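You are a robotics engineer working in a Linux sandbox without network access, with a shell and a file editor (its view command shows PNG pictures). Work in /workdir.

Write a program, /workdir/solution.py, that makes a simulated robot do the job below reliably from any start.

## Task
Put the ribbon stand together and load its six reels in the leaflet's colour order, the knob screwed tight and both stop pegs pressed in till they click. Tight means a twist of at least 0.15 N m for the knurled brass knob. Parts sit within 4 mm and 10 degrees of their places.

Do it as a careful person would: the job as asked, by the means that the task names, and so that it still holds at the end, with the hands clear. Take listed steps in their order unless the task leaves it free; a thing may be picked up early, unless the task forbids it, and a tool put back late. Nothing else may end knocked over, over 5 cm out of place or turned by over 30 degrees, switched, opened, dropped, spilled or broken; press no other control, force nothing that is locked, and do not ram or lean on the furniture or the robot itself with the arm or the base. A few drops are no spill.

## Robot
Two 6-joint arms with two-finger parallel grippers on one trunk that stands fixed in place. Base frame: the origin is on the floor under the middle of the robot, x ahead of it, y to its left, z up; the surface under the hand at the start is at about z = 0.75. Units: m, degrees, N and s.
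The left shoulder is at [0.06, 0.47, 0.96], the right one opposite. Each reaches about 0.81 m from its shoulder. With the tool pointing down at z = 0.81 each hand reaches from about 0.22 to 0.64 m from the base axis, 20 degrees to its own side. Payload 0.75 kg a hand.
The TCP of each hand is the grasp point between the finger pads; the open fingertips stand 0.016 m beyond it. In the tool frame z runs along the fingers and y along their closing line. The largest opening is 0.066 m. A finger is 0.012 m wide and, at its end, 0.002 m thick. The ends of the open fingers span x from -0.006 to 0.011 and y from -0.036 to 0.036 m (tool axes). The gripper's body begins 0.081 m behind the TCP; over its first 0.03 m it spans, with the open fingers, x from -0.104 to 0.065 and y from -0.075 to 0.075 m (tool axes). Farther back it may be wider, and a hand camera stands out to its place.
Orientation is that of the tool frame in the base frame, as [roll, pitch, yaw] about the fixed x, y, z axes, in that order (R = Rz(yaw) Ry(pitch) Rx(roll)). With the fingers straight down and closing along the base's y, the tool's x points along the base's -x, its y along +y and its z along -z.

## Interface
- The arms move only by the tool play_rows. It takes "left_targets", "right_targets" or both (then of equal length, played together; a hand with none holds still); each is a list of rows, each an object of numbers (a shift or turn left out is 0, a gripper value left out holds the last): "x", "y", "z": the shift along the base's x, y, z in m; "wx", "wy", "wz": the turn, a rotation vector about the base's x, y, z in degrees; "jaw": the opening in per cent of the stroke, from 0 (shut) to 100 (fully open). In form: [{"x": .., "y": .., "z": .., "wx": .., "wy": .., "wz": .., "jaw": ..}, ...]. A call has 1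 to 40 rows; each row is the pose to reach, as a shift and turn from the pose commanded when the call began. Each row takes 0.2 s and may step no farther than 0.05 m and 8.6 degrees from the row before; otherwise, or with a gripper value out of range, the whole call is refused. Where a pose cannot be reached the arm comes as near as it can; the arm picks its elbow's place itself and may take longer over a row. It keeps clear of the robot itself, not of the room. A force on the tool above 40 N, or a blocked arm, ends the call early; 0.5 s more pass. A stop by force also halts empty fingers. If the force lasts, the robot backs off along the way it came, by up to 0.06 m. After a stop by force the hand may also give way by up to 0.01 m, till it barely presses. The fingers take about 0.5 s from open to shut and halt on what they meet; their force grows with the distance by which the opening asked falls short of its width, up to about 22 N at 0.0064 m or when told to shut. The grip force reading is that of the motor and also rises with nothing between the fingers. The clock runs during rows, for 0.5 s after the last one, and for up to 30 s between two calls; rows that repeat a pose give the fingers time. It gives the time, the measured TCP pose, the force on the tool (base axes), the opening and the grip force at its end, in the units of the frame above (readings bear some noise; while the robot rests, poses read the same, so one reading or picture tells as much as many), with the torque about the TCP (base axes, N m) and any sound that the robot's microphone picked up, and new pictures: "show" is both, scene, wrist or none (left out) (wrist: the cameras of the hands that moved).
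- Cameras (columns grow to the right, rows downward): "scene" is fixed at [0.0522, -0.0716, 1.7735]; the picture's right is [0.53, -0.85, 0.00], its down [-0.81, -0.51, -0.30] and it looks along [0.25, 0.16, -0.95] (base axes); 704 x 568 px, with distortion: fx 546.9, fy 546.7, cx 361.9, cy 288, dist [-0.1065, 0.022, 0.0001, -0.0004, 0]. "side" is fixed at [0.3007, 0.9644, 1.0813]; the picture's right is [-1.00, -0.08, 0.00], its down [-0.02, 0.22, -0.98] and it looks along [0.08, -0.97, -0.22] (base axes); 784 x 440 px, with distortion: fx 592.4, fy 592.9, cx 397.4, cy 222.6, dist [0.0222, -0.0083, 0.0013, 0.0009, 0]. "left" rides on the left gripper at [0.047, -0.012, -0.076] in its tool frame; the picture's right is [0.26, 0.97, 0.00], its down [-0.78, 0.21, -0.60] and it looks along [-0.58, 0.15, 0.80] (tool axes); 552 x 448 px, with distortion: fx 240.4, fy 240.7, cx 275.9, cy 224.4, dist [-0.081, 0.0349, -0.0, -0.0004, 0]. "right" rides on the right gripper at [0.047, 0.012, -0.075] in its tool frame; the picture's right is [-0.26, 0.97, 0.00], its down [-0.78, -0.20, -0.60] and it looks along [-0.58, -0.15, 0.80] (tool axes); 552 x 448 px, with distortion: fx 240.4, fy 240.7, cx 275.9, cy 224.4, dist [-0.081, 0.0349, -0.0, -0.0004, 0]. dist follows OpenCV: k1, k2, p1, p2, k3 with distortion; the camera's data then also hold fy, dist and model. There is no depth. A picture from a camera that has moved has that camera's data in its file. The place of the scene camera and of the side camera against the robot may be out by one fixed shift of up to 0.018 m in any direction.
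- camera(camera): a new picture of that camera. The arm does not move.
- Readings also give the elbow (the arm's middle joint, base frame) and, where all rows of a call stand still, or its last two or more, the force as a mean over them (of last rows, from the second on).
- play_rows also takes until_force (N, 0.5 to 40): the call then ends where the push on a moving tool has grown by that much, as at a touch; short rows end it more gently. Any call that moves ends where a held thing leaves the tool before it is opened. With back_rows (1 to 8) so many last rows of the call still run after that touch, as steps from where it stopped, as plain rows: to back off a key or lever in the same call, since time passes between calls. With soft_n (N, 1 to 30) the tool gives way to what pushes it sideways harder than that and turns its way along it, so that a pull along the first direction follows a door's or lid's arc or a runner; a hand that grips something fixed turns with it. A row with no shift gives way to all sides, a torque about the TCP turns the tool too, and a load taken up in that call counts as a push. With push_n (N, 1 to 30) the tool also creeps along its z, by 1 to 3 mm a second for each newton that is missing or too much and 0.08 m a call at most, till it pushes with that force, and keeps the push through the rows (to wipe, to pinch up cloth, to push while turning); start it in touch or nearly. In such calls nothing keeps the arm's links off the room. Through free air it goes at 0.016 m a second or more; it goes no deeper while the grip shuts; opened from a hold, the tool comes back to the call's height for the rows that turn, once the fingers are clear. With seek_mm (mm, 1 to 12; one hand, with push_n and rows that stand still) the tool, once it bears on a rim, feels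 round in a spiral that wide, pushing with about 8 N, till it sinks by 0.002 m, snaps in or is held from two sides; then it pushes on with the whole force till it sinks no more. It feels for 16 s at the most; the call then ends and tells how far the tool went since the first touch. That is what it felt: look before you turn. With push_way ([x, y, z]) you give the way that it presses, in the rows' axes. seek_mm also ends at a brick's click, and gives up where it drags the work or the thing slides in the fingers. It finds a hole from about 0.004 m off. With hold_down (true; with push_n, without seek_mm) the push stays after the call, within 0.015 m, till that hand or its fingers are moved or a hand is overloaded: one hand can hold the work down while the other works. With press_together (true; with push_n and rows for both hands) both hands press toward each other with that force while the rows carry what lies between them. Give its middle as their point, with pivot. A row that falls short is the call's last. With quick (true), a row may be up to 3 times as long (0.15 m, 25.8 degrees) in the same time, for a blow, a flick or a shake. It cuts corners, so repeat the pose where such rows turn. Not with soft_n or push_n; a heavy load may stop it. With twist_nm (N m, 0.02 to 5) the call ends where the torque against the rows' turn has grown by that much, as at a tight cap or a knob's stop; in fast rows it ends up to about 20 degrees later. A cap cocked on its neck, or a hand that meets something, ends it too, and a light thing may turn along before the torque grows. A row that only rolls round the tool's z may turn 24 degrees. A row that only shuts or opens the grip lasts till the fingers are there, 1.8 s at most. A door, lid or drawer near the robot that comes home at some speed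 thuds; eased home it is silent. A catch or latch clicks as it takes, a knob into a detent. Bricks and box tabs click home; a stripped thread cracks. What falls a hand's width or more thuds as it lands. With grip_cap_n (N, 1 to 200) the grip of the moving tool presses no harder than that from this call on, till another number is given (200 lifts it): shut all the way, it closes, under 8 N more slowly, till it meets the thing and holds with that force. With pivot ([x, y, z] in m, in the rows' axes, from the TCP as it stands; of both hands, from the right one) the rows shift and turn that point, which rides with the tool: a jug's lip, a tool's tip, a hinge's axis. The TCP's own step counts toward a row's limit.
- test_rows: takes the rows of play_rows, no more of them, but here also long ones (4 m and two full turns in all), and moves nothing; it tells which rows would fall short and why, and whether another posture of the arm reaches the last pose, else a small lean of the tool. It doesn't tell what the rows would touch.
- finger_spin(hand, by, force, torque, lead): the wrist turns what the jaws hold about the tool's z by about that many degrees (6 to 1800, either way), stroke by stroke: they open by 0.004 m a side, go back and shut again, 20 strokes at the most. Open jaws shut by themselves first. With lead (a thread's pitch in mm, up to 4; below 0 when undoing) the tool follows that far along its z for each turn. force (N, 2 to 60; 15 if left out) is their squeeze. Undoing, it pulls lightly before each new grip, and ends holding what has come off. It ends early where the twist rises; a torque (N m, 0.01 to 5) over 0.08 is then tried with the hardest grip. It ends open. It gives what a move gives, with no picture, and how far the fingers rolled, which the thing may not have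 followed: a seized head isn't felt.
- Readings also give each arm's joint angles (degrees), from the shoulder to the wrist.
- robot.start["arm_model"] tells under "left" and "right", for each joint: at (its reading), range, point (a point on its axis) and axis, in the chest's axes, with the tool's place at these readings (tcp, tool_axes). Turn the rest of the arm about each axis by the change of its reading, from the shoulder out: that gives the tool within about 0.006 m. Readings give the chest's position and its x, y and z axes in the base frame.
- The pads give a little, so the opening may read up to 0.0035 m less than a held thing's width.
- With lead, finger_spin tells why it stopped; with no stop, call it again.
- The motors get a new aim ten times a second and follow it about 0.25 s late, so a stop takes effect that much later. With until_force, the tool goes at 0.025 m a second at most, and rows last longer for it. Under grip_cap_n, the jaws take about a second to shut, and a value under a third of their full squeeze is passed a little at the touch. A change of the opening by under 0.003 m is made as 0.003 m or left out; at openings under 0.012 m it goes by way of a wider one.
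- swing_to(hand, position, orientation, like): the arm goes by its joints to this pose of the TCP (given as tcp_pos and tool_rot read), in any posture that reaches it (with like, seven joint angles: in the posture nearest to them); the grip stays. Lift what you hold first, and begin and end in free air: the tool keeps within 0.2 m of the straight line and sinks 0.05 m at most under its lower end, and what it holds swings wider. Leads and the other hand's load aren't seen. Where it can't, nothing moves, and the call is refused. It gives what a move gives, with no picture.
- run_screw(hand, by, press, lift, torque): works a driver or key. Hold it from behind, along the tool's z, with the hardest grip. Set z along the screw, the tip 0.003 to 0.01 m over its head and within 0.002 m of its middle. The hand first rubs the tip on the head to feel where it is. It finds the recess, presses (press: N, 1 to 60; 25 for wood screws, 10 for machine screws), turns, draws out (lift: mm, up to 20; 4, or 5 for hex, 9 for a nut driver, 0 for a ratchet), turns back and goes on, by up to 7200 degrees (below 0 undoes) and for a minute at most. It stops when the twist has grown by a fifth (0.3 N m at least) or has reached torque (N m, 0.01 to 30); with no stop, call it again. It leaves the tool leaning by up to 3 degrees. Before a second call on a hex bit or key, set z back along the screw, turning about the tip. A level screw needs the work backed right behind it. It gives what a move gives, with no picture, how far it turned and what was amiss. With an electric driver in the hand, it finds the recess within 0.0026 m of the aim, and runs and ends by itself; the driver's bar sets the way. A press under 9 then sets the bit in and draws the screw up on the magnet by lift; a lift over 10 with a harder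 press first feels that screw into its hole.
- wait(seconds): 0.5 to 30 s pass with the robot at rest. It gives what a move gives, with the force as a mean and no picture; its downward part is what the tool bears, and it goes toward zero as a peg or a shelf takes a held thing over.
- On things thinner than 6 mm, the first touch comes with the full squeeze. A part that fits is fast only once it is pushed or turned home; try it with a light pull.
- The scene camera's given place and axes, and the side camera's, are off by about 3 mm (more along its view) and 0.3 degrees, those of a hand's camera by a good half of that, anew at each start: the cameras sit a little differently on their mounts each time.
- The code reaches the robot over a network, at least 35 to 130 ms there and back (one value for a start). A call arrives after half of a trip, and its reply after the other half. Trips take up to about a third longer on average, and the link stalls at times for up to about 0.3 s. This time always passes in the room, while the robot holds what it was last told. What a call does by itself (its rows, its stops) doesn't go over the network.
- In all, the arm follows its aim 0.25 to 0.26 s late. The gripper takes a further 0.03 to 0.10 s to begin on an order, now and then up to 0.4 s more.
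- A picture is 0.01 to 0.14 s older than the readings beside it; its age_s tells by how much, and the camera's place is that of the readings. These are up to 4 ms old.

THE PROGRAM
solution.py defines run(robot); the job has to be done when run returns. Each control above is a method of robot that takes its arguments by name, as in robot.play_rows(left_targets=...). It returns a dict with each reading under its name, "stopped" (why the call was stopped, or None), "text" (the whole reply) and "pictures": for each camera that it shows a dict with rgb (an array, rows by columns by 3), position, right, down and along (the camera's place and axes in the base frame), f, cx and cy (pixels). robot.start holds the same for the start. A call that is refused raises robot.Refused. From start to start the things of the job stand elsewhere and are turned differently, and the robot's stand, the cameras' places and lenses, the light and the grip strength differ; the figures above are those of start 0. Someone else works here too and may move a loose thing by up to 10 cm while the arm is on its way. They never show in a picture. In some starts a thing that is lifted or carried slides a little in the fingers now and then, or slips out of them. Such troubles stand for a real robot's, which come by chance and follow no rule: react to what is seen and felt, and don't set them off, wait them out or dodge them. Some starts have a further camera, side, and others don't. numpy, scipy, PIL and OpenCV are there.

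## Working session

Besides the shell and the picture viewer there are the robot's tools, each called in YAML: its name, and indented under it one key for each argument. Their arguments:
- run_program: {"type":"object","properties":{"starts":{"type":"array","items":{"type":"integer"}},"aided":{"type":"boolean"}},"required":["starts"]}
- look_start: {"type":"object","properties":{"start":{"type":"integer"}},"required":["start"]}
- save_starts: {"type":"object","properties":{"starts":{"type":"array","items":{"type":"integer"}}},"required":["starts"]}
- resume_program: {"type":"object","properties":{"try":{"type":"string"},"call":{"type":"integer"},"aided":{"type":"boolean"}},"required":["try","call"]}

Start 0 reads:
t: 0.0
left_tcp_pos: [0.3385, 0.105, 0.977]
left_tool_rot: [179.4, -0.4, 179.9]
left_ft_force: [-0.8, 0.3, -0.5]
left_wrist_torque: [-0.06, -0.03, 0.03]
left_grip_width: 0.0661
left_grasp_force: 0.2
left_joint angles: [52.7, 21.3, 0.0, 76.6, 0.0, 82.9, 52.6]
left_elbow: [0.1601, 0.3391, 1.218]
right_tcp_pos: [0.3185, -0.1559, 1.0291]
right_tool_rot: [-179.4, -0.3, -180.0]
right_ft_force: [-0.2, -0.8, -0.2]
right_wrist_torque: [-0.01, -0.01, 0.02]
right_grip_width: 0.0661
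right_grasp_force: 0.0
right_joint angles: [50.6, 9.8, 0.0, 83.4, -0.2, 87.5, 50.5]
right_elbow: [0.1289, -0.385, 1.2461]
chest position: [0.0001, -0.0003, 0.9599]
chest axes: [[1.0, -0.0002, 0.0], [0.0002, 1.0, 0.0], [0.0, 0.0, 1.0]]
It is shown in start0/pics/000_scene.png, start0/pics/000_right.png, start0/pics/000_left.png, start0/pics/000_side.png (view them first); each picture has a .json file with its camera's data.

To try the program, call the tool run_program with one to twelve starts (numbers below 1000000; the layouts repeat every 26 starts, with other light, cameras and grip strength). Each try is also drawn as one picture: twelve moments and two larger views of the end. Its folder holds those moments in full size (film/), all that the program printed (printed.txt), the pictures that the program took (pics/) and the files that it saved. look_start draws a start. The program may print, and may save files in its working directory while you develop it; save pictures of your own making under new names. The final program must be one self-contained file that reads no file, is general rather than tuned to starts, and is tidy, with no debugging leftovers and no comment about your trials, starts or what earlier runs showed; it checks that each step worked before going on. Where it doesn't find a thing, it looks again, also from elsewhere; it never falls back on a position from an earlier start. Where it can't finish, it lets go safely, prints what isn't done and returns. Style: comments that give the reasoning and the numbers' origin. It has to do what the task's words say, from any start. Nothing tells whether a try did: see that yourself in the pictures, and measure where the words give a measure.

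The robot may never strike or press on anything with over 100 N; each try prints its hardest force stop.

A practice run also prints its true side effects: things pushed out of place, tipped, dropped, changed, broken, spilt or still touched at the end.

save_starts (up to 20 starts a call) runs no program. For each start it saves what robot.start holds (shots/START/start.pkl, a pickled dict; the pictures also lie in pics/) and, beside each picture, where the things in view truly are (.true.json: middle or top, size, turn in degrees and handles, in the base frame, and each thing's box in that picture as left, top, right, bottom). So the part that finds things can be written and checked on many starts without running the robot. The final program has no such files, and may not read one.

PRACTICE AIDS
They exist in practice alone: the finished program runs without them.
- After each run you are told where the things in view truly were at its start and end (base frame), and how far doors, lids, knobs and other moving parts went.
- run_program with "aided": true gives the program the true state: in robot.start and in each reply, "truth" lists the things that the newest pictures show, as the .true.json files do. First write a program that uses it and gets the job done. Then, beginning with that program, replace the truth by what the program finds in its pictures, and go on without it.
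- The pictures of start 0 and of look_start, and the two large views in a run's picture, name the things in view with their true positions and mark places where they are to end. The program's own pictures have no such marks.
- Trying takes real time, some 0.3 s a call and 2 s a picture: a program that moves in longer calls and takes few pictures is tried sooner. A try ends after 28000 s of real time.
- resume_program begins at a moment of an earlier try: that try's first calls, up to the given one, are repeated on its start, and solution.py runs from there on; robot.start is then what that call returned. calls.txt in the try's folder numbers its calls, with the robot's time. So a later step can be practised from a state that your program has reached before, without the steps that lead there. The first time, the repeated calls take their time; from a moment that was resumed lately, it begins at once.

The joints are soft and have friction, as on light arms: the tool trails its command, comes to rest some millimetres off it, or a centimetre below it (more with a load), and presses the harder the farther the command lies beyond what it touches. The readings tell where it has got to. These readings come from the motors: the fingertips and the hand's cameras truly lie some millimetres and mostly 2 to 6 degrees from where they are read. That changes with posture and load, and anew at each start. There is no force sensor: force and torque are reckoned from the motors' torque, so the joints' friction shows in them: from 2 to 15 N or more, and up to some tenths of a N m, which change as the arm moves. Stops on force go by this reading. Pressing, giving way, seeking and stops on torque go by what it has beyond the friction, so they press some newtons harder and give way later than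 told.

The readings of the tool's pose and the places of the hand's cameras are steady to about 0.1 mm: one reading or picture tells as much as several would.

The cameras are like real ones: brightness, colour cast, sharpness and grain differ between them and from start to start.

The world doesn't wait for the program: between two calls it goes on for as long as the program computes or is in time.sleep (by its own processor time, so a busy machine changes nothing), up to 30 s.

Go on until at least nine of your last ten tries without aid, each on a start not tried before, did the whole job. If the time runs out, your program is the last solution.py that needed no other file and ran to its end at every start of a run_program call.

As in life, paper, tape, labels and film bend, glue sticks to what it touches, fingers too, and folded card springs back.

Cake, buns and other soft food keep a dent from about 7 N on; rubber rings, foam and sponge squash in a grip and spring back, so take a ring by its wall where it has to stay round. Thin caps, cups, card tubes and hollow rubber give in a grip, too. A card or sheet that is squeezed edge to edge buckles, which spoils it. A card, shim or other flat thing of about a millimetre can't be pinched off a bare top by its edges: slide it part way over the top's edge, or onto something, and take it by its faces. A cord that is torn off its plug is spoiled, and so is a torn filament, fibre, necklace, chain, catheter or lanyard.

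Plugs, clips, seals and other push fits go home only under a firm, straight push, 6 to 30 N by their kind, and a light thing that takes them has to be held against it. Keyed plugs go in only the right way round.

```bash
cd /workdir; ls -laR . | head -60; nproc; free -g; python3 -c "import cv2, scipy, numpy; print(cv2.__version__, scipy.__version__, numpy.__version__)"
```

```text
.:
total 16
drwxr-xr-x  4 agent agent 4096 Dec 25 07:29 .
drwxr-xr-x 22 root  root  4096 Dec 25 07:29 ..
drwxr-xr-x  2 agent agent 4096 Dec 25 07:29 pics
drwxr-xr-x  3 agent agent 4096 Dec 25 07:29 start0

./pics:
total 8
drwxr-xr-x 2 agent agent 4096 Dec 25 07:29 .
drwxr-xr-x 4 agent agent 4096 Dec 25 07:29 ..

./start0:
total 12
drwxr-xr-x 3 agent agent 4096 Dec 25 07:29 .
drwxr-xr-x 4 agent agent 4096 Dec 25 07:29 ..
drwxr-xr-x 2 agent agent 4096 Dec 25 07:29 pics

./start0/pics:
total 1612
drwxr-xr-x 2 agent agent   4096 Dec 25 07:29 .
drwxr-xr-x 3 agent agent   4096 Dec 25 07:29 ..
-rw-r--r-- 1 agent agent    272 Jan  1  1970 000_left.json
-rw-r--r-- 1 agent agent 341278 Jan  1  1970 000_left.png
-rw-r--r-- 1 agent agent    276 Jan  1  1970 000_right.json
-rw-r--r-- 1 agent agent 322917 Jan  1  1970 000_right.png
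-rw-r--r-- 1 agent agent    277 Jan  1  1970 000_scene.json
-rw-r--r-- 1 agent agent 526679 Jan  1  1970 000_scene.png
-rw-r--r-- 1 agent agent    277 Jan  1  1970 000_side.json
-rw-r--r-- 1 agent agent 428143 Jan  1  1970 000_side.png
2
               total        used        free      shared  buff/cache   available
Mem:               3           0           3           0           0           3
Swap:              0           0           0
4.12.0 1.16.1 2.3.5
```

View /workdir/start0/pics/000_scene.png

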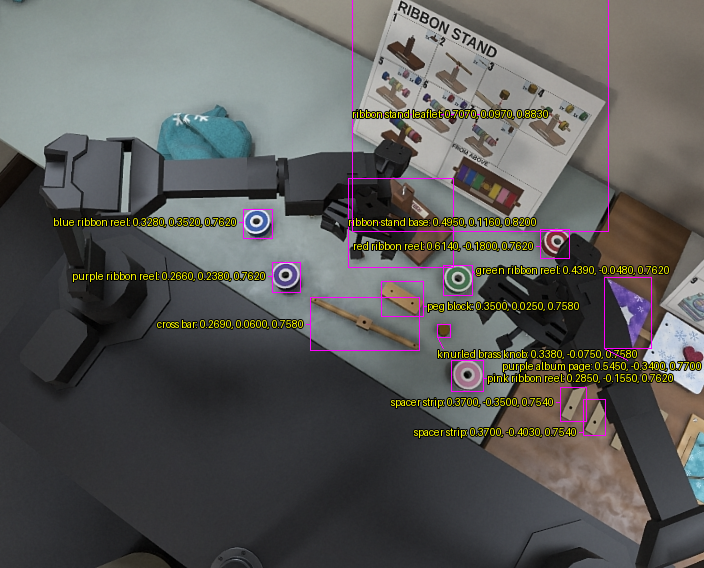

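View /workdir/start0/pics/000_right.png

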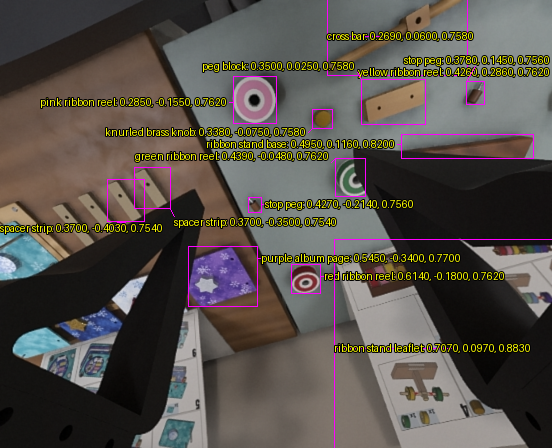

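View /workdir/start0/pics/000_left.png

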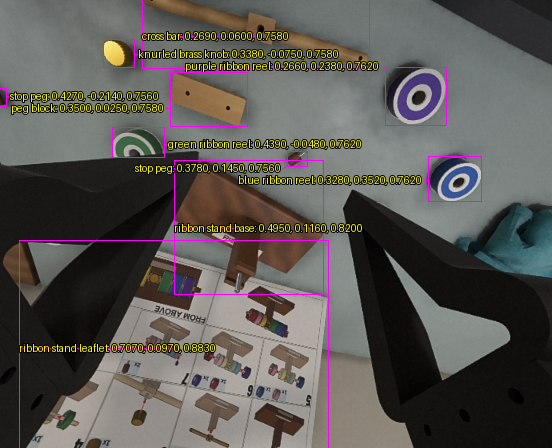

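View /workdir/start0/pics/000_side.png

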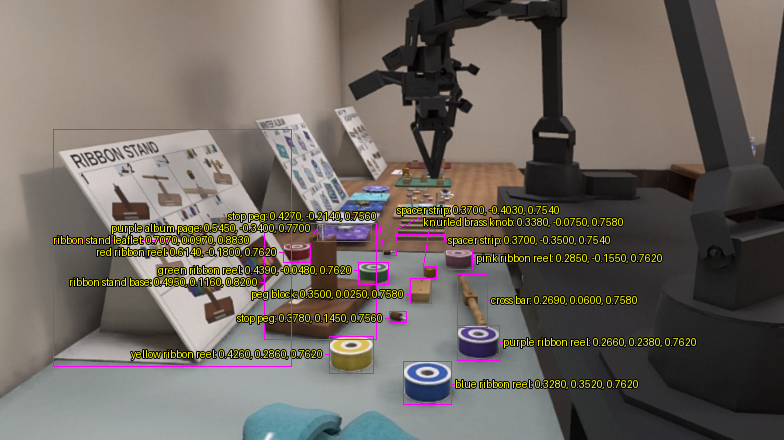

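save_starts:
  starts: [0,1,2,3,4,5,6,7,8,9,10,11,12]

```text
shots/0: start.pkl, pics/000_scene.true.json, pics/000_right.true.json, pics/000_left.true.json, pics/000_side.true.json
shots/1: start.pkl, pics/000_scene.true.json, pics/000_right.true.json, pics/000_left.true.json, pics/000_side.true.json
shots/2: start.pkl, pics/000_scene.true.json, pics/000_right.true.json, pics/000_left.true.json, pics/000_side.true.json
shots/3: start.pkl, pics/000_scene.true.json, pics/000_right.true.json, pics/000_left.true.json, pics/000_side.true.json
shots/4: start.pkl, pics/000_scene.true.json, pics/000_right.true.json, pics/000_left.true.json, pics/000_side.true.json
shots/5: start.pkl, pics/000_scene.true.json, pics/000_right.true.json, pics/000_left.true.json, pics/000_side.true.json
shots/6: start.pkl, pics/000_scene.true.json, pics/000_right.true.json, pics/000_left.true.json, pics/000_side.true.json
shots/7: start.pkl, pics/000_scene.true.json, pics/000_right.true.json, pics/000_left.true.json, pics/000_side.true.json
shots/8: start.pkl, pics/000_scene.true.json, pics/000_right.true.json, pics/000_left.true.json, pics/000_side.true.json
shots/9: start.pkl, pics/000_scene.true.json, pics/000_right.true.json, pics/000_left.true.json, pics/000_side.true.json
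shots/10: start.pkl, pics/000_scene.true.json, pics/000_right.true.json, pics/000_left.true.json, pics/000_side.true.json
shots/11: start.pkl, pics/000_scene.true.json, pics/000_right.true.json, pics/000_left.true.json, pics/000_side.true.json
shots/12: start.pkl, pics/000_scene.true.json, pics/000_right.true.json, pics/000_left.true.json, pics/000_side.true.json
```

```bash
cd /workdir; cat start0/pics/*.json; ls -R shots | head -40
```

```text
{"position": [0.2909, 0.0917, 1.0528], "right": [-0.2552, 0.9668, 0.0126], "down": [0.7811, 0.1985, 0.592], "along": [0.5699, 0.161, -0.8058], "f": 240.4, "cx": 275.9, "cy": 224.4, "fy": 240.7, "dist": [-0.081, 0.0349, -0.0, -0.0004, 0], "model": "radial", "age_s": 0.044}{"position": [0.2706, -0.1422, 1.1042], "right": [0.2551, 0.9669, -0.0121], "down": [0.7795, -0.1982, 0.5942], "along": [0.5721, -0.161, -0.8042], "f": 240.4, "cx": 275.9, "cy": 224.4, "fy": 240.7, "dist": [-0.081, 0.0349, -0.0, -0.0004, 0], "model": "radial", "age_s": 0.029}{"position": [0.0522, -0.0716, 1.7735], "right": [0.5317, -0.8469, 0.0], "down": [-0.8084, -0.5075, -0.2982], "along": [0.2526, 0.1586, -0.9545], "f": 546.9, "cx": 361.9, "cy": 288.0, "fy": 546.7, "dist": [-0.1065, 0.022, 0.0001, -0.0004, 0], "model": "radial", "age_s": 0.048}{"position": [0.3007, 0.9644, 1.0813], "right": [-0.9966, -0.0826, 0.0], "down": [-0.0182, 0.2191, -0.9755], "along": [0.0806, -0.9722, -0.2199], "f": 592.4, "cx": 397.4, "cy": 222.6, "fy": 592.9, "dist": [0.0222, -0.0083, 0.0013, 0.0009, 0], "model": "radial", "age_s": 0.036}shots:
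0
1
10
11
12
2
3
4
5
6
7
8
9

shots/0:
pics
start.pkl

shots/0/pics:
000_left.json
000_left.png
000_left.true.json
000_right.json
000_right.png
000_right.true.json
000_scene.json
000_scene.png
000_scene.true.json
000_side.json
000_side.png
000_side.true.json

shots/1:
pics
start.pkl

shots/1/pics:
000_left.json
000_left.png
```

save_starts:
  starts: [13,14,15,16,17,18,19,20,21,22,23,24,25]

```text
shots/13: start.pkl, pics/000_scene.true.json, pics/000_right.true.json, pics/000_left.true.json, pics/000_side.true.json
shots/14: start.pkl, pics/000_scene.true.json, pics/000_right.true.json, pics/000_left.true.json, pics/000_side.true.json
shots/15: start.pkl, pics/000_scene.true.json, pics/000_right.true.json, pics/000_left.true.json, pics/000_side.true.json
shots/16: start.pkl, pics/000_scene.true.json, pics/000_right.true.json, pics/000_left.true.json, pics/000_side.true.json
shots/17: start.pkl, pics/000_scene.true.json, pics/000_right.true.json, pics/000_left.true.json, pics/000_side.true.json
shots/18: start.pkl, pics/000_scene.true.json, pics/000_right.true.json, pics/000_left.true.json, pics/000_side.true.json
shots/19: start.pkl, pics/000_scene.true.json, pics/000_right.true.json, pics/000_left.true.json, pics/000_side.true.json
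shots/20: start.pkl, pics/000_scene.true.json, pics/000_right.true.json, pics/000_left.true.json, pics/000_side.true.json
shots/21: start.pkl, pics/000_scene.true.json, pics/000_right.true.json, pics/000_left.true.json, pics/000_side.true.json
shots/22: start.pkl, pics/000_scene.true.json, pics/000_right.true.json, pics/000_left.true.json, pics/000_side.true.json
shots/23: start.pkl, pics/000_scene.true.json, pics/000_right.true.json, pics/000_left.true.json, pics/000_side.true.json
shots/24: start.pkl, pics/000_scene.true.json, pics/000_right.true.json, pics/000_left.true.json, pics/000_side.true.json
shots/25: start.pkl, pics/000_scene.true.json, pics/000_right.true.json, pics/000_left.true.json, pics/000_side.true.json
```

```bash
cd /workdir; cat shots/0/pics/000_scene.true.json; echo; python3 -c "
import pickle
s=pickle.load(open('shots/0/start.pkl','rb'))
for k,v in s.items():
    if k=='pictures':
        for c,p in v.items(): print(c,{a:(b if a!='rgb' else b.shape) for a,b in p.items()})
    else: print(k,':',v)
"
```

```text
{"time_s": 0.0, "things": [{"name": "ribbon stand base", "centre": [0.495, 0.116, 0.82], "size": [0.2, 0.1, 0.141], "yaw": 77.0, "tilt": 0, "foot_top_z": [0.75, 0.891], "box": [348, 178, 453, 267]}, {"name": "cross bar", "centre": [0.269, 0.06, 0.758], "size": [0.226, 0.02, 0.016], "yaw": -83.0, "tilt": 0, "foot_top_z": [0.75, 0.766], "box": [310, 297, 419, 350]}, {"name": "purple ribbon reel", "centre": [0.266, 0.238, 0.762], "size": [0.054, 0.054, 0.024], "yaw": 24.0, "tilt": 0, "foot_top_z": [0.75, 0.774], "box": [272, 262, 300, 292]}, {"name": "blue ribbon reel", "centre": [0.328, 0.352, 0.762], "size": [0.054, 0.054, 0.024], "yaw": -144.0, "tilt": 0, "foot_top_z": [0.75, 0.774], "box": [243, 209, 272, 238]}, {"name": "green ribbon reel",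 "centre": [0.439, -0.048, 0.762], "size": [0.054, 0.054, 0.024], "yaw": 98.0, "tilt": 0, "foot_top_z": [0.75, 0.774], "box": [443, 265, 472, 295]}, {"name": "yellow ribbon reel", "centre": [0.426, 0.286, 0.762], "size": [0.054, 0.054, 0.024], "yaw": 48.0, "tilt": 0, "foot_top_z": [0.75, 0.774]}, {"name": "pink ribbon reel", "centre": [0.285, -0.155, 0.762], "size": [0.054, 0.054, 0.024], "yaw": -135.0, "tilt": 0, "foot_top_z": [0.75, 0.774], "box": [451, 360, 483, 391]}, {"name": "red ribbon reel", "centre": [0.614, -0.18, 0.762], "size": [0.054, 0.054, 0.024], "yaw": -173.0, "tilt": 0, "foot_top_z": [0.75, 0.774], "box": [540, 229, 569, 258]}, {"name": "knurled brass knob", "centre": [0.338, -0.075, 0.758], "size": [0.023, 0.023, 0.017], "yaw": 79.0, "tilt": 0, "foot_top_z": [0.75, 0.767], "box": [437, 324, 450, 337]}, {"name": "stop peg", "centre": [0.378, 0.145, 0.756], "size": [0.013, 0.013, 0.027], "yaw": -35.0, "tilt": 90, "foot_top_z": [0.75, 0.763]}, {"name": "stop peg", "centre": [0.427, -0.214, 0.756], "size": [0.013, 0.013, 0.027], "yaw": 11.0, "tilt": 90, "foot_top_z": [0.75, 0.763]}, {"name": "peg block", "centre": [0.35, 0.025, 0.758], "size": [0.08, 0.03, 0.016], "yaw": -90.0, "tilt": 0, "foot_top_z": [0.75, 0.766], "box": [381, 281, 423, 316]}, {"name": "spacer strip", "centre": [0.37, -0.35, 0.754], "size": [0.019, 0.11, 0.009], "yaw": -88.0, "tilt": 0, "foot_top_z": [0.75, 0.759], "box": [560, 387, 586, 421]}, {"name": "spacer strip", "centre": [0.37, -0.403, 0.754], "size": [0.019, 0.11, 0.009], "yaw": -91.0, "tilt": 0, "foot_top_z": [0.75, 0.759], "box": [583, 399, 605, 435]}, {"name": "ribbon stand leaflet", "centre": [0.707, 0.097, 0.883], "size": [0.42, 0.193, 0.265], "yaw": -91.0, "tilt": 0, "foot_top_z": [0.75, 1.015], "box": [352, -6, 608, 231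]}, {"name": "purple album page", "centre": [0.545, -0.34, 0.77], "size": [0.125, 0.115, 0.012], "yaw": -89.0, "tilt": 0, "foot_top_z": [0.764, 0.776], "box": [604, 277, 651, 348]}]}
stopped : None
text : t: 0.0
left_tcp_pos: [0.3385, 0.105, 0.977]
left_tool_rot: [179.4, -0.4, 179.9]
left_ft_force: [-0.8, 0.3, -0.5]
left_wrist_torque: [-0.06, -0.03, 0.03]
left_grip_width: 0.0661
left_grasp_force: 0.2
left_joint angles: [52.7, 21.3, 0.0, 76.6, 0.0, 82.9, 52.6]
left_elbow: [0.1601, 0.3391, 1.218]
right_tcp_pos: [0.3185, -0.1559, 1.0291]
right_tool_rot: [-179.4, -0.3, -180.0]
right_ft_force: [-0.2, -0.8, -0.2]
right_wrist_torque: [-0.01, -0.01, 0.02]
right_grip_width: 0.0661
right_grasp_force: 0.0
right_joint angles: [50.6, 9.8, 0.0, 83.4, -0.2, 87.5, 50.5]
right_elbow: [0.1289, -0.385, 1.2461]
chest position: [0.0001, -0.0003, 0.9599]
chest axes: [[1.0, -0.0002, 0.0], [0.0002, 1.0, 0.0], [0.0, 0.0, 1.0]]
t : 0.0
left_tcp_pos : [0.3385, 0.105, 0.977]
left_tool_rot : [179.4, -0.4, 179.9]
left_ft_force : [-0.8, 0.3, -0.5]
left_wrist_torque : [-0.06, -0.03, 0.03]
left_grip_width : 0.0661
left_grasp_force : 0.2
left_joint angles : [52.7, 21.3, 0.0, 76.6, 0.0, 82.9, 52.6]
left_elbow : [0.1601, 0.3391, 1.218]
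right_tcp_pos : [0.3185, -0.1559, 1.0291]
right_tool_rot : [-179.4, -0.3, -180.0]
right_ft_force : [-0.2, -0.8, -0.2]
right_wrist_torque : [-0.01, -0.01, 0.02]
right_grip_width : 0.0661
right_grasp_force : 0.0
right_joint angles : [50.6, 9.8, 0.0, 83.4, -0.2, 87.5, 50.5]
right_elbow : [0.1289, -0.385, 1.2461]
chest position : [0.0001, -0.0003, 0.9599]
chest axes : [[1.0, -0.0002, 0.0], [0.0002, 1.0, 0.0], [0.0, 0.0, 1.0]]
scene {'position': array([ 0.0522, -0.0716,  1.7735]), 'right': array([ 0.5317, -0.8469,  0.    ]), 'down': array([-0.8084, -0.5075, -0.2982]), 'along': array([ 0.2526,  0.1586, -0.9545]), 'f': 546.9, 'cx': 361.9, 'cy': 288.0, 'fy': 546.7, 'dist': array([-1.065e-01,  2.200e-02,  1.000e-04, -4.000e-04,  0.000e+00]), 'model': 'radial', 'age_s': 0.048, 'rgb': (568, 704, 3)}
right {'position': array([ 0.2706, -0.1422,  1.1042]), 'right': array([ 0.2551,  0.9669, -0.0121]), 'down': array([ 0.7795, -0.1982,  0.5942]), 'along': array([ 0.5721, -0.161 , -0.8042]), 'f': 240.4, 'cx': 275.9, 'cy': 224.4, 'fy': 240.7, 'dist': array([-0.081 ,  0.0349, -0.    , -0.0004,  0.    ]), 'model': 'radial', 'age_s': 0.029, 'rgb': (448, 552, 3)}
left {'position': array([0.2909, 0.0917, 1.0528]), 'right': array([-0.2552,  0.9668,  0.0126]), 'down': array([0.7811, 0.1985, 0.592 ]), 'along': array([ 0.5699,  0.161 , -0.8058]), 'f': 240.4, 'cx': 275.9, 'cy': 224.4, 'fy': 240.7, 'dist': array([-0.081 ,  0.0349, -0.    , -0.0004,  0.    ]), 'model': 'radial', 'age_s': 0.044, 'rgb': (448, 552, 3)}
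side {'position': array([0.3007, 0.9644, 1.0813]), 'right': array([-0.9966, -0.0826,  0.    ]), 'down': array([-0.0182,  0.2191, -0.9755]), 'along': array([ 0.0806, -0.9722, -0.2199]), 'f': 592.4, 'cx': 397.4, 'cy': 222.6, 'fy': 592.9, 'dist': array([ 0.0222, -0.0083,  0.0013,  0.0009,  0.    ]), 'model': 'radial', 'age_s': 0.036, 'rgb': (440, 784, 3)}
arm_model : {'left': {'at': [52.69, 21.28, 0.0, 76.6, -0.01, 82.9, 52.57], 'range': [[-175.0, 175.0], [-104.0, 70.0], [0.0, 0.0], [2.0, 178.0], [-175.0, 175.0], [-105.0, 126.0], [-175.0, 175.0]], 'point': [[0.06, 0.47, -0.048], [0.06, 0.47, 0.0], [0.06, 0.47, 0.0], [0.1596, 0.3393, 0.2579], [0.2797, 0.1817, 0.2305], [0.3398, 0.1029, 0.2168], [0.3389, 0.1041, 0.112]], 'axis': [[0.0, 0.0, -1.0], [0.7953, 0.6062, 0.0], [0.0, 0.0, 0.0], [0.7953, 0.6062, 0.0], [-0.6004, 0.7878, 0.1372], [0.7953, 0.6062, 0.0002], [0.0081, -0.011, 0.9999]], 'slides': [False, False, False, False, False, False, False], 'tcp': [0.3382, 0.1051, 0.017], 'tool_axes': [[-1.0, 0.0012, 0.0073], [0.0012, 0.9999, 0.011], [-0.0073, 0.011, -0.9999]]}, 'right': {'at': [50.62, 9.78, 0.0, 83.41, -0.15, 87.49, 50.53], 'range': [[-175.0, 175.0], [-104.0, 70.0], [0.0, 0.0], [2.0, 178.0], [-175.0, 175.0], [-105.0, 126.0], [-175.0, 175.0]], 'point': [[0.06, -0.47, -0.0481], [0.06, -0.47, 0.0], [0.06, -0.47, 0.0], [0.1296, -0.3852, 0.2855], [0.2563, -0.2309, 0.2744], [0.3196, -0.1537, 0.2688], [0.3191, -0.1548, 0.1641]], 'axis': [[0.0, 0.0, 1.0], [-0.7729, 0.6345, 0.0], [0.0, 0.0, 0.0], [-0.7729, 0.6345, 0.0], [0.6335, 0.7717, -0.0556], [-0.773, 0.6344, -0.0026], [-0.0054, -0.0108, -0.9999]], 'slides': [False, False, False, False, False, False, False], 'tcp': [0.3186, -0.1559, 0.0691], 'tool_axes': [[-1.0, -0.0008, 0.0047], [-0.0008, 0.9999, -0.0108], [-0.0046, -0.0108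, -0.9999]]}}
```

```bash
cd /workdir; mkdir -p dev v; cat > dev/mont.py <<'E'
import sys,cv2,numpy as np
def mont(ims,cols,out,scale=1,labels=None):
    ims=[cv2.resize(i,None,fx=scale,fy=scale,interpolation=cv2.INTER_CUBIC if scale>1 else cv2.INTER_AREA) if scale!=1 else i.copy() for i in ims]
    h=max(i.shape[0] for i in ims);w=max(i.shape[1] for i in ims)
    rows=(len(ims)+cols-1)//cols
    M=np.zeros((rows*h,cols*w,3),np.uint8)
    for k,i in enumerate(ims):
        r,c=divmod(k,cols);M[r*h:r*h+i.shape[0],c*w:c*w+i.shape[1]]=i
        if labels: cv2.putText(M,str(labels[k]),(c*w+3,r*h+15),cv2.FONT_HERSHEY_SIMPLEX,0.5,(0,255,255),1,cv2.LINE_AA)
    cv2.imwrite(out,M)
E
python3 -c "
import sys;sys.path.insert(0,'dev')
from mont import *
i=cv2.imread('shots/0/pics/000_scene.png')[0:240,340:620]
cv2.imwrite('v/a.png',cv2.resize(i,None,fx=4.5,fy=4.5,interpolation=cv2.INTER_CUBIC))
mont([cv2.imread(f'shots/{k}/pics/000_scene.png') for k in range(1,7)],3,'v/b.png',0.85,list(range(1,7)))
"
python3 - <<'E'
import json,glob
for k in range(26):
    d={}
    for f in glob.glob(f'/workdir/shots/{k}/pics/*.true.json'):
        for t in json.load(open(f))['things']:
            d[(t['name'],tuple(t['centre']))]=t
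    print(k,len(glob.glob(f'/workdir/shots/{k}/pics/*.true.json')),'; '.join(f"{t['name'].replace(' ribbon reel','').replace('ribbon stand ','').replace('knurled brass ','')} {t['centre'][0]:.2f},{t['centre'][1]:.2f}"+(f" y{t['yaw']:.0f}" if 'reel' not in t['name'] and 'knob' not in t['name'] else '')+(f" t{t['tilt']}" if t['tilt'] else '') for t in d.values()))
E
```

```text
0 4 base 0.49,0.12 y77; cross bar 0.27,0.06 y-83; purple 0.27,0.24; blue 0.33,0.35; green 0.44,-0.05; yellow 0.43,0.29; pink 0.28,-0.15; red 0.61,-0.18; knob 0.34,-0.07; stop peg 0.38,0.14 y-35 t90; stop peg 0.43,-0.21 y11 t90; peg block 0.35,0.03 y-90; spacer strip 0.37,-0.35 y-88; spacer strip 0.37,-0.40 y-91; leaflet 0.71,0.10 y-91; purple album page 0.55,-0.34 y-89
1 4 base 0.58,-0.02 y-179; cross bar 0.36,0.00 y-96; purple 0.52,0.19; blue 0.46,0.09; green 0.44,-0.12; yellow 0.66,0.30; pink 0.50,-0.23; red 0.64,-0.16; knob 0.53,-0.11; stop peg 0.56,-0.18 y-102 t90; stop peg 0.55,0.09 y-34 t90; peg block 0.45,-0.03 y-90; spacer strip 0.47,-0.40 y-88; spacer strip 0.47,-0.45 y-91
2 4 base 0.57,0.03 y-88; cross bar 0.30,0.11 y-87; purple 0.50,0.36; blue 0.33,0.33; green 0.44,-0.17; yellow 0.45,0.27; pink 0.58,-0.15; red 0.34,-0.20; knob 0.53,0.19; stop peg 0.47,0.06 y-127 t90; stop peg 0.62,-0.24 y157 t90; peg block 0.40,-0.03 y-90Traceback (most recent call last):
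  File "<stdin>", line 7, in <module>
  File "<stdin>", line 7, in <genexpr>
KeyError: 'yaw'
```

View /workdir/v/a.png

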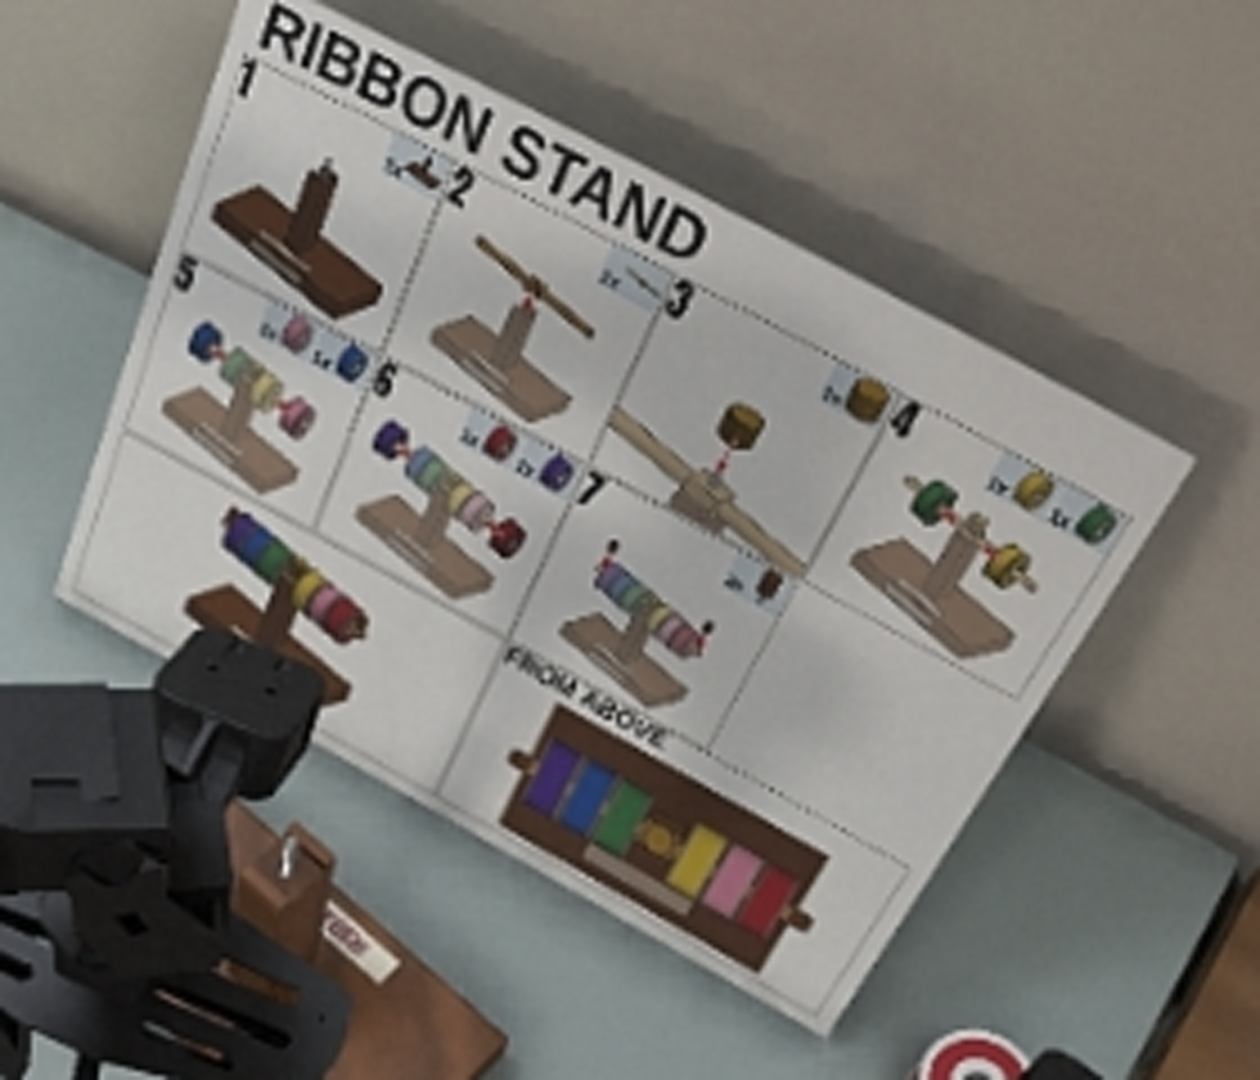

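View /workdir/v/b.png

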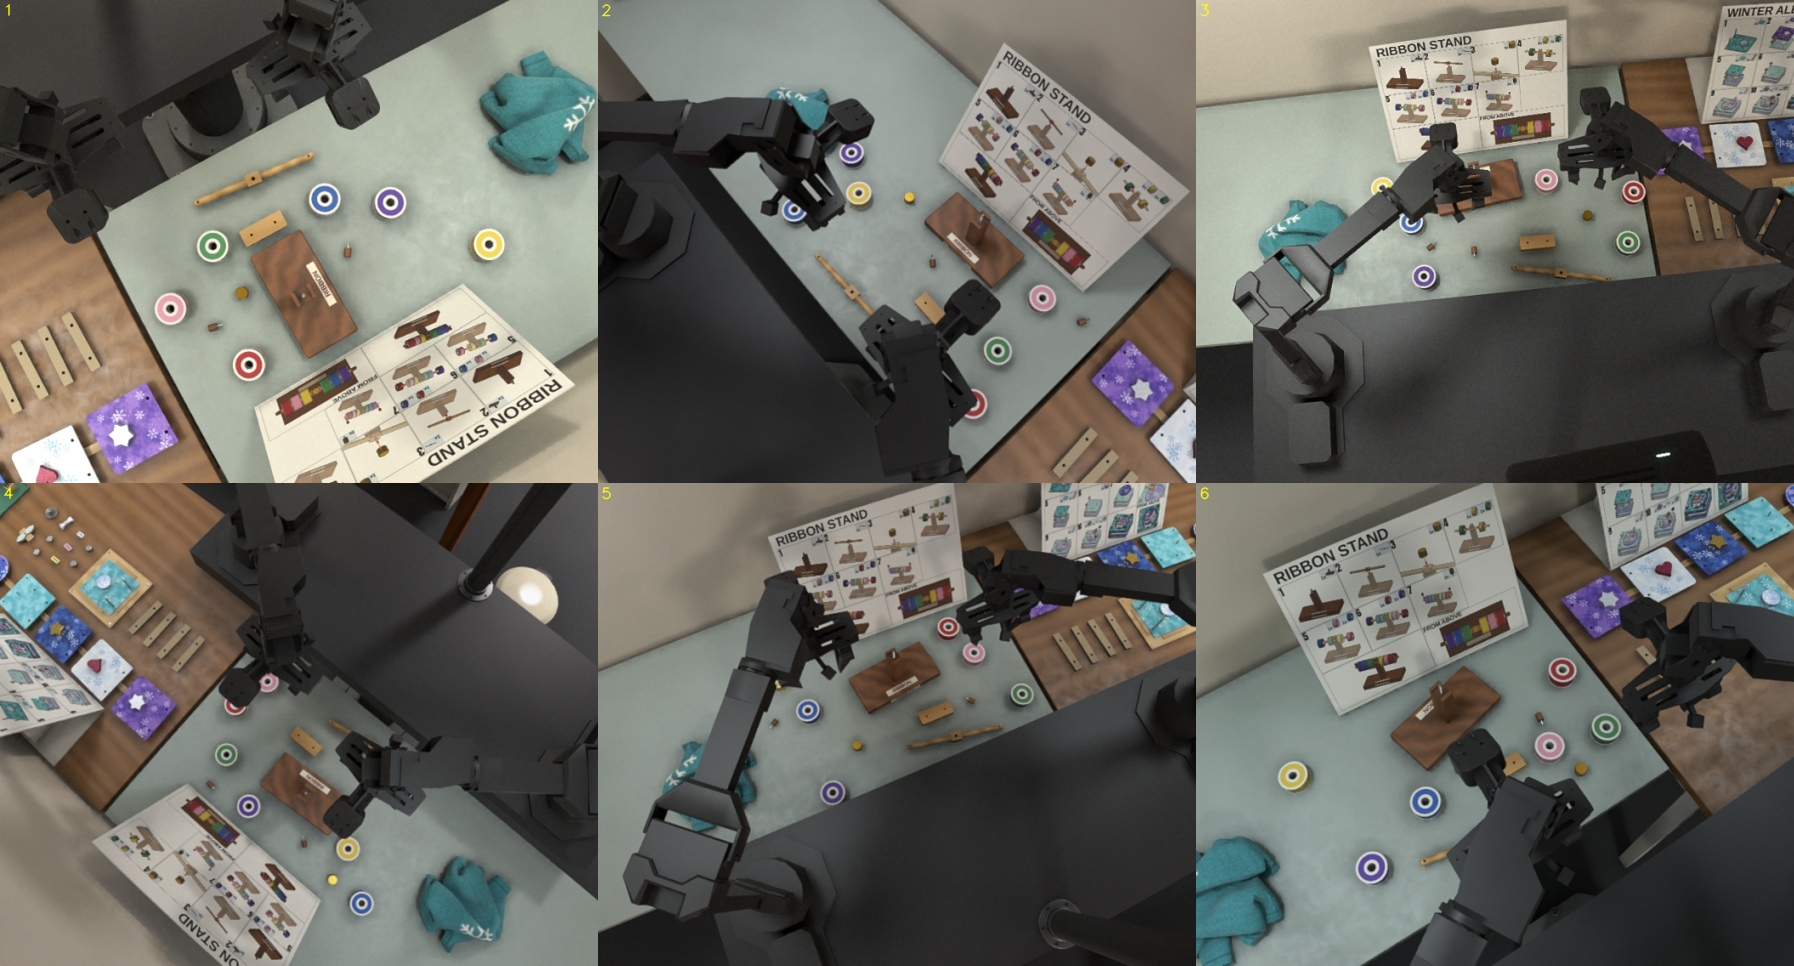

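```bash
cd /workdir; python3 - <<'E'
import json,glob,pickle,numpy as np
for k in range(26):
    d={}
    for f in glob.glob(f'/workdir/shots/{k}/pics/*.true.json'):
        for t in json.load(open(f))['things']:
            d[(t['name'],tuple(t.get('centre',t.get('top',[0,0,0]))))]=t
    out=[]
    for t in d.values():
        n=t['name']
        if not any(w in n for w in ['ribbon','cross bar','peg','knob']): continue
        if 'centre' not in t: print(t); continue
        s=f"{n.replace(' ribbon reel','').replace('ribbon stand ','').replace('knurled brass ','').replace('stop ','')[:5]} {t['centre'][0]:.2f},{t['centre'][1]:.2f}"
        if 'reel' not in n and 'knob' not in n: s+=f" y{t.get('yaw',999):.0f}"
        if t.get('tilt'): s+=f" t{t['tilt']}"
        if 'base' in n: s+=f" z{t['foot_top_z'][0]}"
        out.append(s)
    print(k,'; '.join(out))
E
```

```text
0 base 0.49,0.12 y77 z0.75; cross 0.27,0.06 y-83; purpl 0.27,0.24; blue 0.33,0.35; green 0.44,-0.05; yello 0.43,0.29; pink 0.28,-0.15; red 0.61,-0.18; knob 0.34,-0.07; peg 0.38,0.14 y-35 t90; peg 0.43,-0.21 y11 t90; peg b 0.35,0.03 y-90; leafl 0.71,0.10 y-91
1 base 0.58,-0.02 y-179 z0.75; cross 0.36,0.00 y-96; purpl 0.52,0.19; blue 0.46,0.09; green 0.44,-0.12; yello 0.66,0.30; pink 0.50,-0.23; red 0.64,-0.16; knob 0.53,-0.11; peg 0.56,-0.18 y-102 t90; peg 0.55,0.09 y-34 t90; peg b 0.45,-0.03 y-90
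2 base 0.57,0.03 y-88 z0.75; cross 0.30,0.11 y-87; purpl 0.50,0.36; blue 0.33,0.33; green 0.44,-0.17; yello 0.45,0.27; pink 0.58,-0.15; red 0.34,-0.20; knob 0.53,0.19; peg 0.47,0.06 y-127 t90; peg 0.62,-0.24 y157 t90; peg b 0.40,-0.03 y-90
3 base 0.45,0.10 y97 z0.75; cross 0.22,-0.07 y-103; purpl 0.24,0.24; blue 0.38,0.26; green 0.28,-0.23; yello 0.47,0.32; pink 0.45,-0.06; red 0.40,-0.27; knob 0.35,-0.15; peg 0.32,0.22 y124 t90; peg 0.29,0.12 y0 t90; peg b 0.30,-0.03 y-90; leafl 0.64,0.08 y-87
4 base 0.45,0.01 y-86 z0.75; cross 0.26,0.04 y-80; purpl 0.55,-0.08; blue 0.56,0.26; green 0.50,-0.20; yello 0.48,0.16; pink 0.30,-0.24; red 0.39,-0.27; knob 0.56,0.18; peg 0.53,0.07 y49 t90; peg 0.58,-0.18 y-97 t90; peg b 0.35,-0.07 y-90; leafl 0.71,-0.02 y-90
5 base 0.42,0.08 y-82 z0.75; cross 0.23,0.01 y79; purpl 0.22,0.31; blue 0.42,0.30; green 0.26,-0.18; yello 0.53,0.34; pink 0.40,-0.12; red 0.49,-0.10; knob 0.30,0.22; peg 0.43,0.38 y-58 t90; peg 0.30,-0.07 y-143 t90; peg b 0.30,0.03 y-90; leafl 0.65,0.02 y-91
6 base 0.60,0.06 y106 z0.75; cross 0.36,0.12 y-100; purpl 0.42,0.31; blue 0.47,0.17; green 0.41,-0.18; yello 0.64,0.35; pink 0.44,-0.07; red 0.56,-0.18; knob 0.38,-0.10; peg 0.49,0.09 y87 t90; peg 0.50,-0.09 y-11 t90; peg b 0.45,0.03 y-90
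7 base 0.47,0.04 y-70 z0.75; cross 0.30,0.05 y95; purpl 0.42,0.21; blue 0.50,0.21; green 0.33,-0.24; yello 0.28,0.29; pink 0.50,-0.17; red 0.52,-0.26; knob 0.41,-0.20; peg 0.26,-0.15 y-142 t90; peg 0.24,0.02 y30 t90; peg b 0.35,-0.07 y-90; leafl 0.68,-0.08 y-87
8 base 0.44,0.08 y-91 z0.75; cross 0.23,0.12 y76; purpl 0.33,0.28; blue 0.40,0.39; green 0.45,-0.08; yello 0.46,0.26; pink 0.23,-0.08; red 0.33,-0.14; knob 0.32,0.10; peg 0.44,-0.15 y44 t90; peg 0.35,0.04 y163 t90; peg b 0.30,0.03 y-90; leafl 0.64,0.10 y-89
9 base 0.46,0.00 y-85 z0.75; cross 0.27,-0.10 y-89; purpl 0.33,0.11; blue 0.41,0.24; green 0.27,-0.28; yello 0.51,0.24; pink 0.37,-0.21; red 0.52,-0.19; knob 0.56,-0.11; peg 0.32,-0.07 y128 t90; peg 0.31,-0.03 y82 t90; peg b 0.35,-0.07 y-90; leafl 0.70,-0.03 y-92
10 base 0.53,0.18 y87 z0.75; cross 0.34,0.23 y101; purpl 0.32,-0.03; blue 0.38,0.40; green 0.42,-0.13; yello 0.57,0.37; pink 0.45,-0.03; red 0.58,-0.09; knob 0.53,0.04; peg 0.34,-0.11 y165 t90; peg 0.61,-0.18 y7 t90; peg b 0.40,0.07 y-90
11 base 0.50,-0.00 y89 z0.75; cross 0.26,-0.05 y-98; purpl 0.46,0.19; blue 0.26,0.19; green 0.36,-0.28; yello 0.34,0.02; pink 0.49,-0.26; red 0.45,-0.16; knob 0.36,0.17; peg 0.34,0.10 y-173 t90; peg 0.28,-0.27 y86 t90; peg b 0.35,-0.07 y-90
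12 base 0.54,-0.02 y114 z0.75; cross 0.30,0.11 y-82; purpl 0.50,0.27; blue 0.52,0.17; green 0.39,-0.14; yello 0.35,0.34; pink 0.40,0.18; red 0.59,-0.23; knob 0.30,-0.24; peg 0.52,-0.17 y66 t90; peg 0.46,-0.21 y72 t90; peg b 0.40,-0.03 y-90; leafl 0.75,0.01 y-88
13 base 0.45,0.12 y-98 z0.75; cross 0.27,0.09 y108; purpl 0.30,0.29; blue 0.52,0.44; green 0.48,-0.08; yello 0.53,0.30; pink 0.29,-0.15; red 0.39,-0.18; knob 0.42,-0.08; peg 0.28,0.36 y-144 t90; peg 0.56,0.07 y-70 t90; peg b 0.35,0.03 y-90
14 base 0.41,0.03 y-88 z0.75; cross 0.23,0.03 y-104; purpl 0.30,0.28; blue 0.45,0.21; green 0.23,-0.15; yello 0.47,0.38; pink 0.37,-0.17; red 0.35,-0.26; knob 0.25,0.41; peg 0.29,-0.18 y142 t90; peg 0.44,-0.11 y-9 t90; peg b 0.30,-0.03 y-90; leafl 0.62,-0.04 y-96
15 base 0.45,-0.02 y-98 z0.75; cross 0.28,-0.03 y-102; purpl 0.48,0.30; blue 0.32,0.27; green 0.35,-0.22; yello 0.45,0.20; pink 0.27,-0.21; red 0.52,-0.24; knob 0.45,0.12; peg 0.38,0.13 y66 t90; peg 0.48,-0.16 y162 t90; peg b 0.35,-0.07 y-90
16 base 0.50,0.05 y82 z0.75; cross 0.24,0.06 y-89; purpl 0.36,0.21; blue 0.35,0.36; green 0.32,-0.21; yello 0.50,0.27; pink 0.51,-0.12; red 0.40,-0.13; knob 0.42,0.19; peg 0.38,0.11 y-60 t90; peg 0.34,0.10 y-166 t90; peg b 0.35,-0.03 y-90; leafl 0.68,0.03 y-90
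17 base 0.52,-0.00 y-99 z0.75; cross 0.41,0.00 y89; purpl 0.36,0.27; blue 0.40,0.17; green 0.36,-0.17; yello 0.44,0.31; pink 0.28,-0.06; red 0.54,-0.17; knob 0.46,0.24; peg 0.53,0.26 y-72 t90; peg 0.53,0.14 y119 t90; peg b 0.35,0.03 y-90; leafl 0.70,0.08 y-90
18 base 0.53,-0.03 y-4 z0.75; cross 0.30,-0.05 y75; purpl 0.39,0.13; blue 0.56,0.09; green 0.31,-0.27; yello 0.58,0.20; pink 0.42,-0.24; red 0.60,-0.30; knob 0.38,-0.03; peg 0.37,-0.37 y20 t90; peg 0.48,-0.12 y-176 t90; peg b 0.40,-0.12 y-90; leafl 0.76,-0.06 y-90
19 base 0.55,0.09 y-90 z0.75; cross 0.55,0.33 y98; purpl 0.46,0.30; blue 0.33,0.35; green 0.31,-0.14; yello 0.30,0.26; pink 0.32,0.02; red 0.47,-0.10; knob 0.28,0.13; peg 0.57,-0.09 y16 t90; peg 0.38,0.12 y-169 t90; peg b 0.40,0.03 y-90; leafl 0.76,0.01 y-90
20 base 0.53,0.35 y-96 z0.75; cross 0.28,-0.06 y104; purpl 0.48,0.16; blue 0.34,0.34; green 0.46,0.03; yello 0.37,0.16; pink 0.41,-0.08; red 0.53,-0.15; knob 0.39,-0.18; peg 0.56,-0.01 y-117 t90; peg 0.48,-0.07 y-125 t90; peg b 0.35,0.03 y-90; leafl 0.70,0.08 y-90
21 base 0.48,0.08 y-89 z0.75; cross 0.30,0.14 y-97; purpl 0.59,0.39; blue 0.37,0.46; green 0.31,-0.08; yello 0.41,0.36; pink 0.47,-0.09; red 0.59,-0.13; knob 0.39,0.22; peg 0.49,0.31 y-160 t90; peg 0.62,0.18 y-27 t90; peg b 0.40,0.07 y-90
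22 base 0.50,-0.02 y-70 z0.75; cross 0.28,-0.05 y101; purpl 0.27,0.31; blue 0.36,0.25; green 0.50,-0.25; yello 0.49,0.25; pink 0.40,-0.28; red 0.37,-0.18; knob 0.42,0.14; peg 0.53,0.13 y111 t90; peg 0.32,-0.26 y134 t90; peg b 0.35,-0.07 y-90; leafl 0.70,-0.02 y-90
23 base 0.42,0.09 y-91 z0.75; cross 0.22,0.12 y-101; purpl 0.30,0.18; blue 0.34,0.40; green 0.49,-0.07; yello 0.31,0.29; pink 0.27,-0.12; red 0.45,-0.18; knob 0.41,-0.07; peg 0.28,-0.06 y158 t90; peg 0.21,-0.20 y-86 t90; peg b 0.30,0.03 y-90; leafl 0.65,0.11 y-89
24 base 0.50,0.20 y81 z0.75; cross 0.26,0.00 y-93; purpl 0.37,0.13; blue 0.56,0.43; green 0.37,-0.11; yello 0.33,0.36; pink 0.55,-0.02; red 0.53,-0.12; knob 0.41,0.06; peg 0.47,0.02 y102 t90; peg 0.44,-0.10 y15 t90; peg b 0.35,0.03 y-90
25 base 0.51,0.00 y70 z0.75; cross 0.24,0.15 y-84; purpl 0.32,0.33; blue 0.36,0.16; green 0.26,-0.04; yello 0.50,0.26; pink 0.37,-0.08; red 0.45,-0.16; knob 0.40,0.24; peg 0.55,-0.19 y-49 t90; peg 0.34,-0.15 y136 t90; peg b 0.35,0.03 y-90
```

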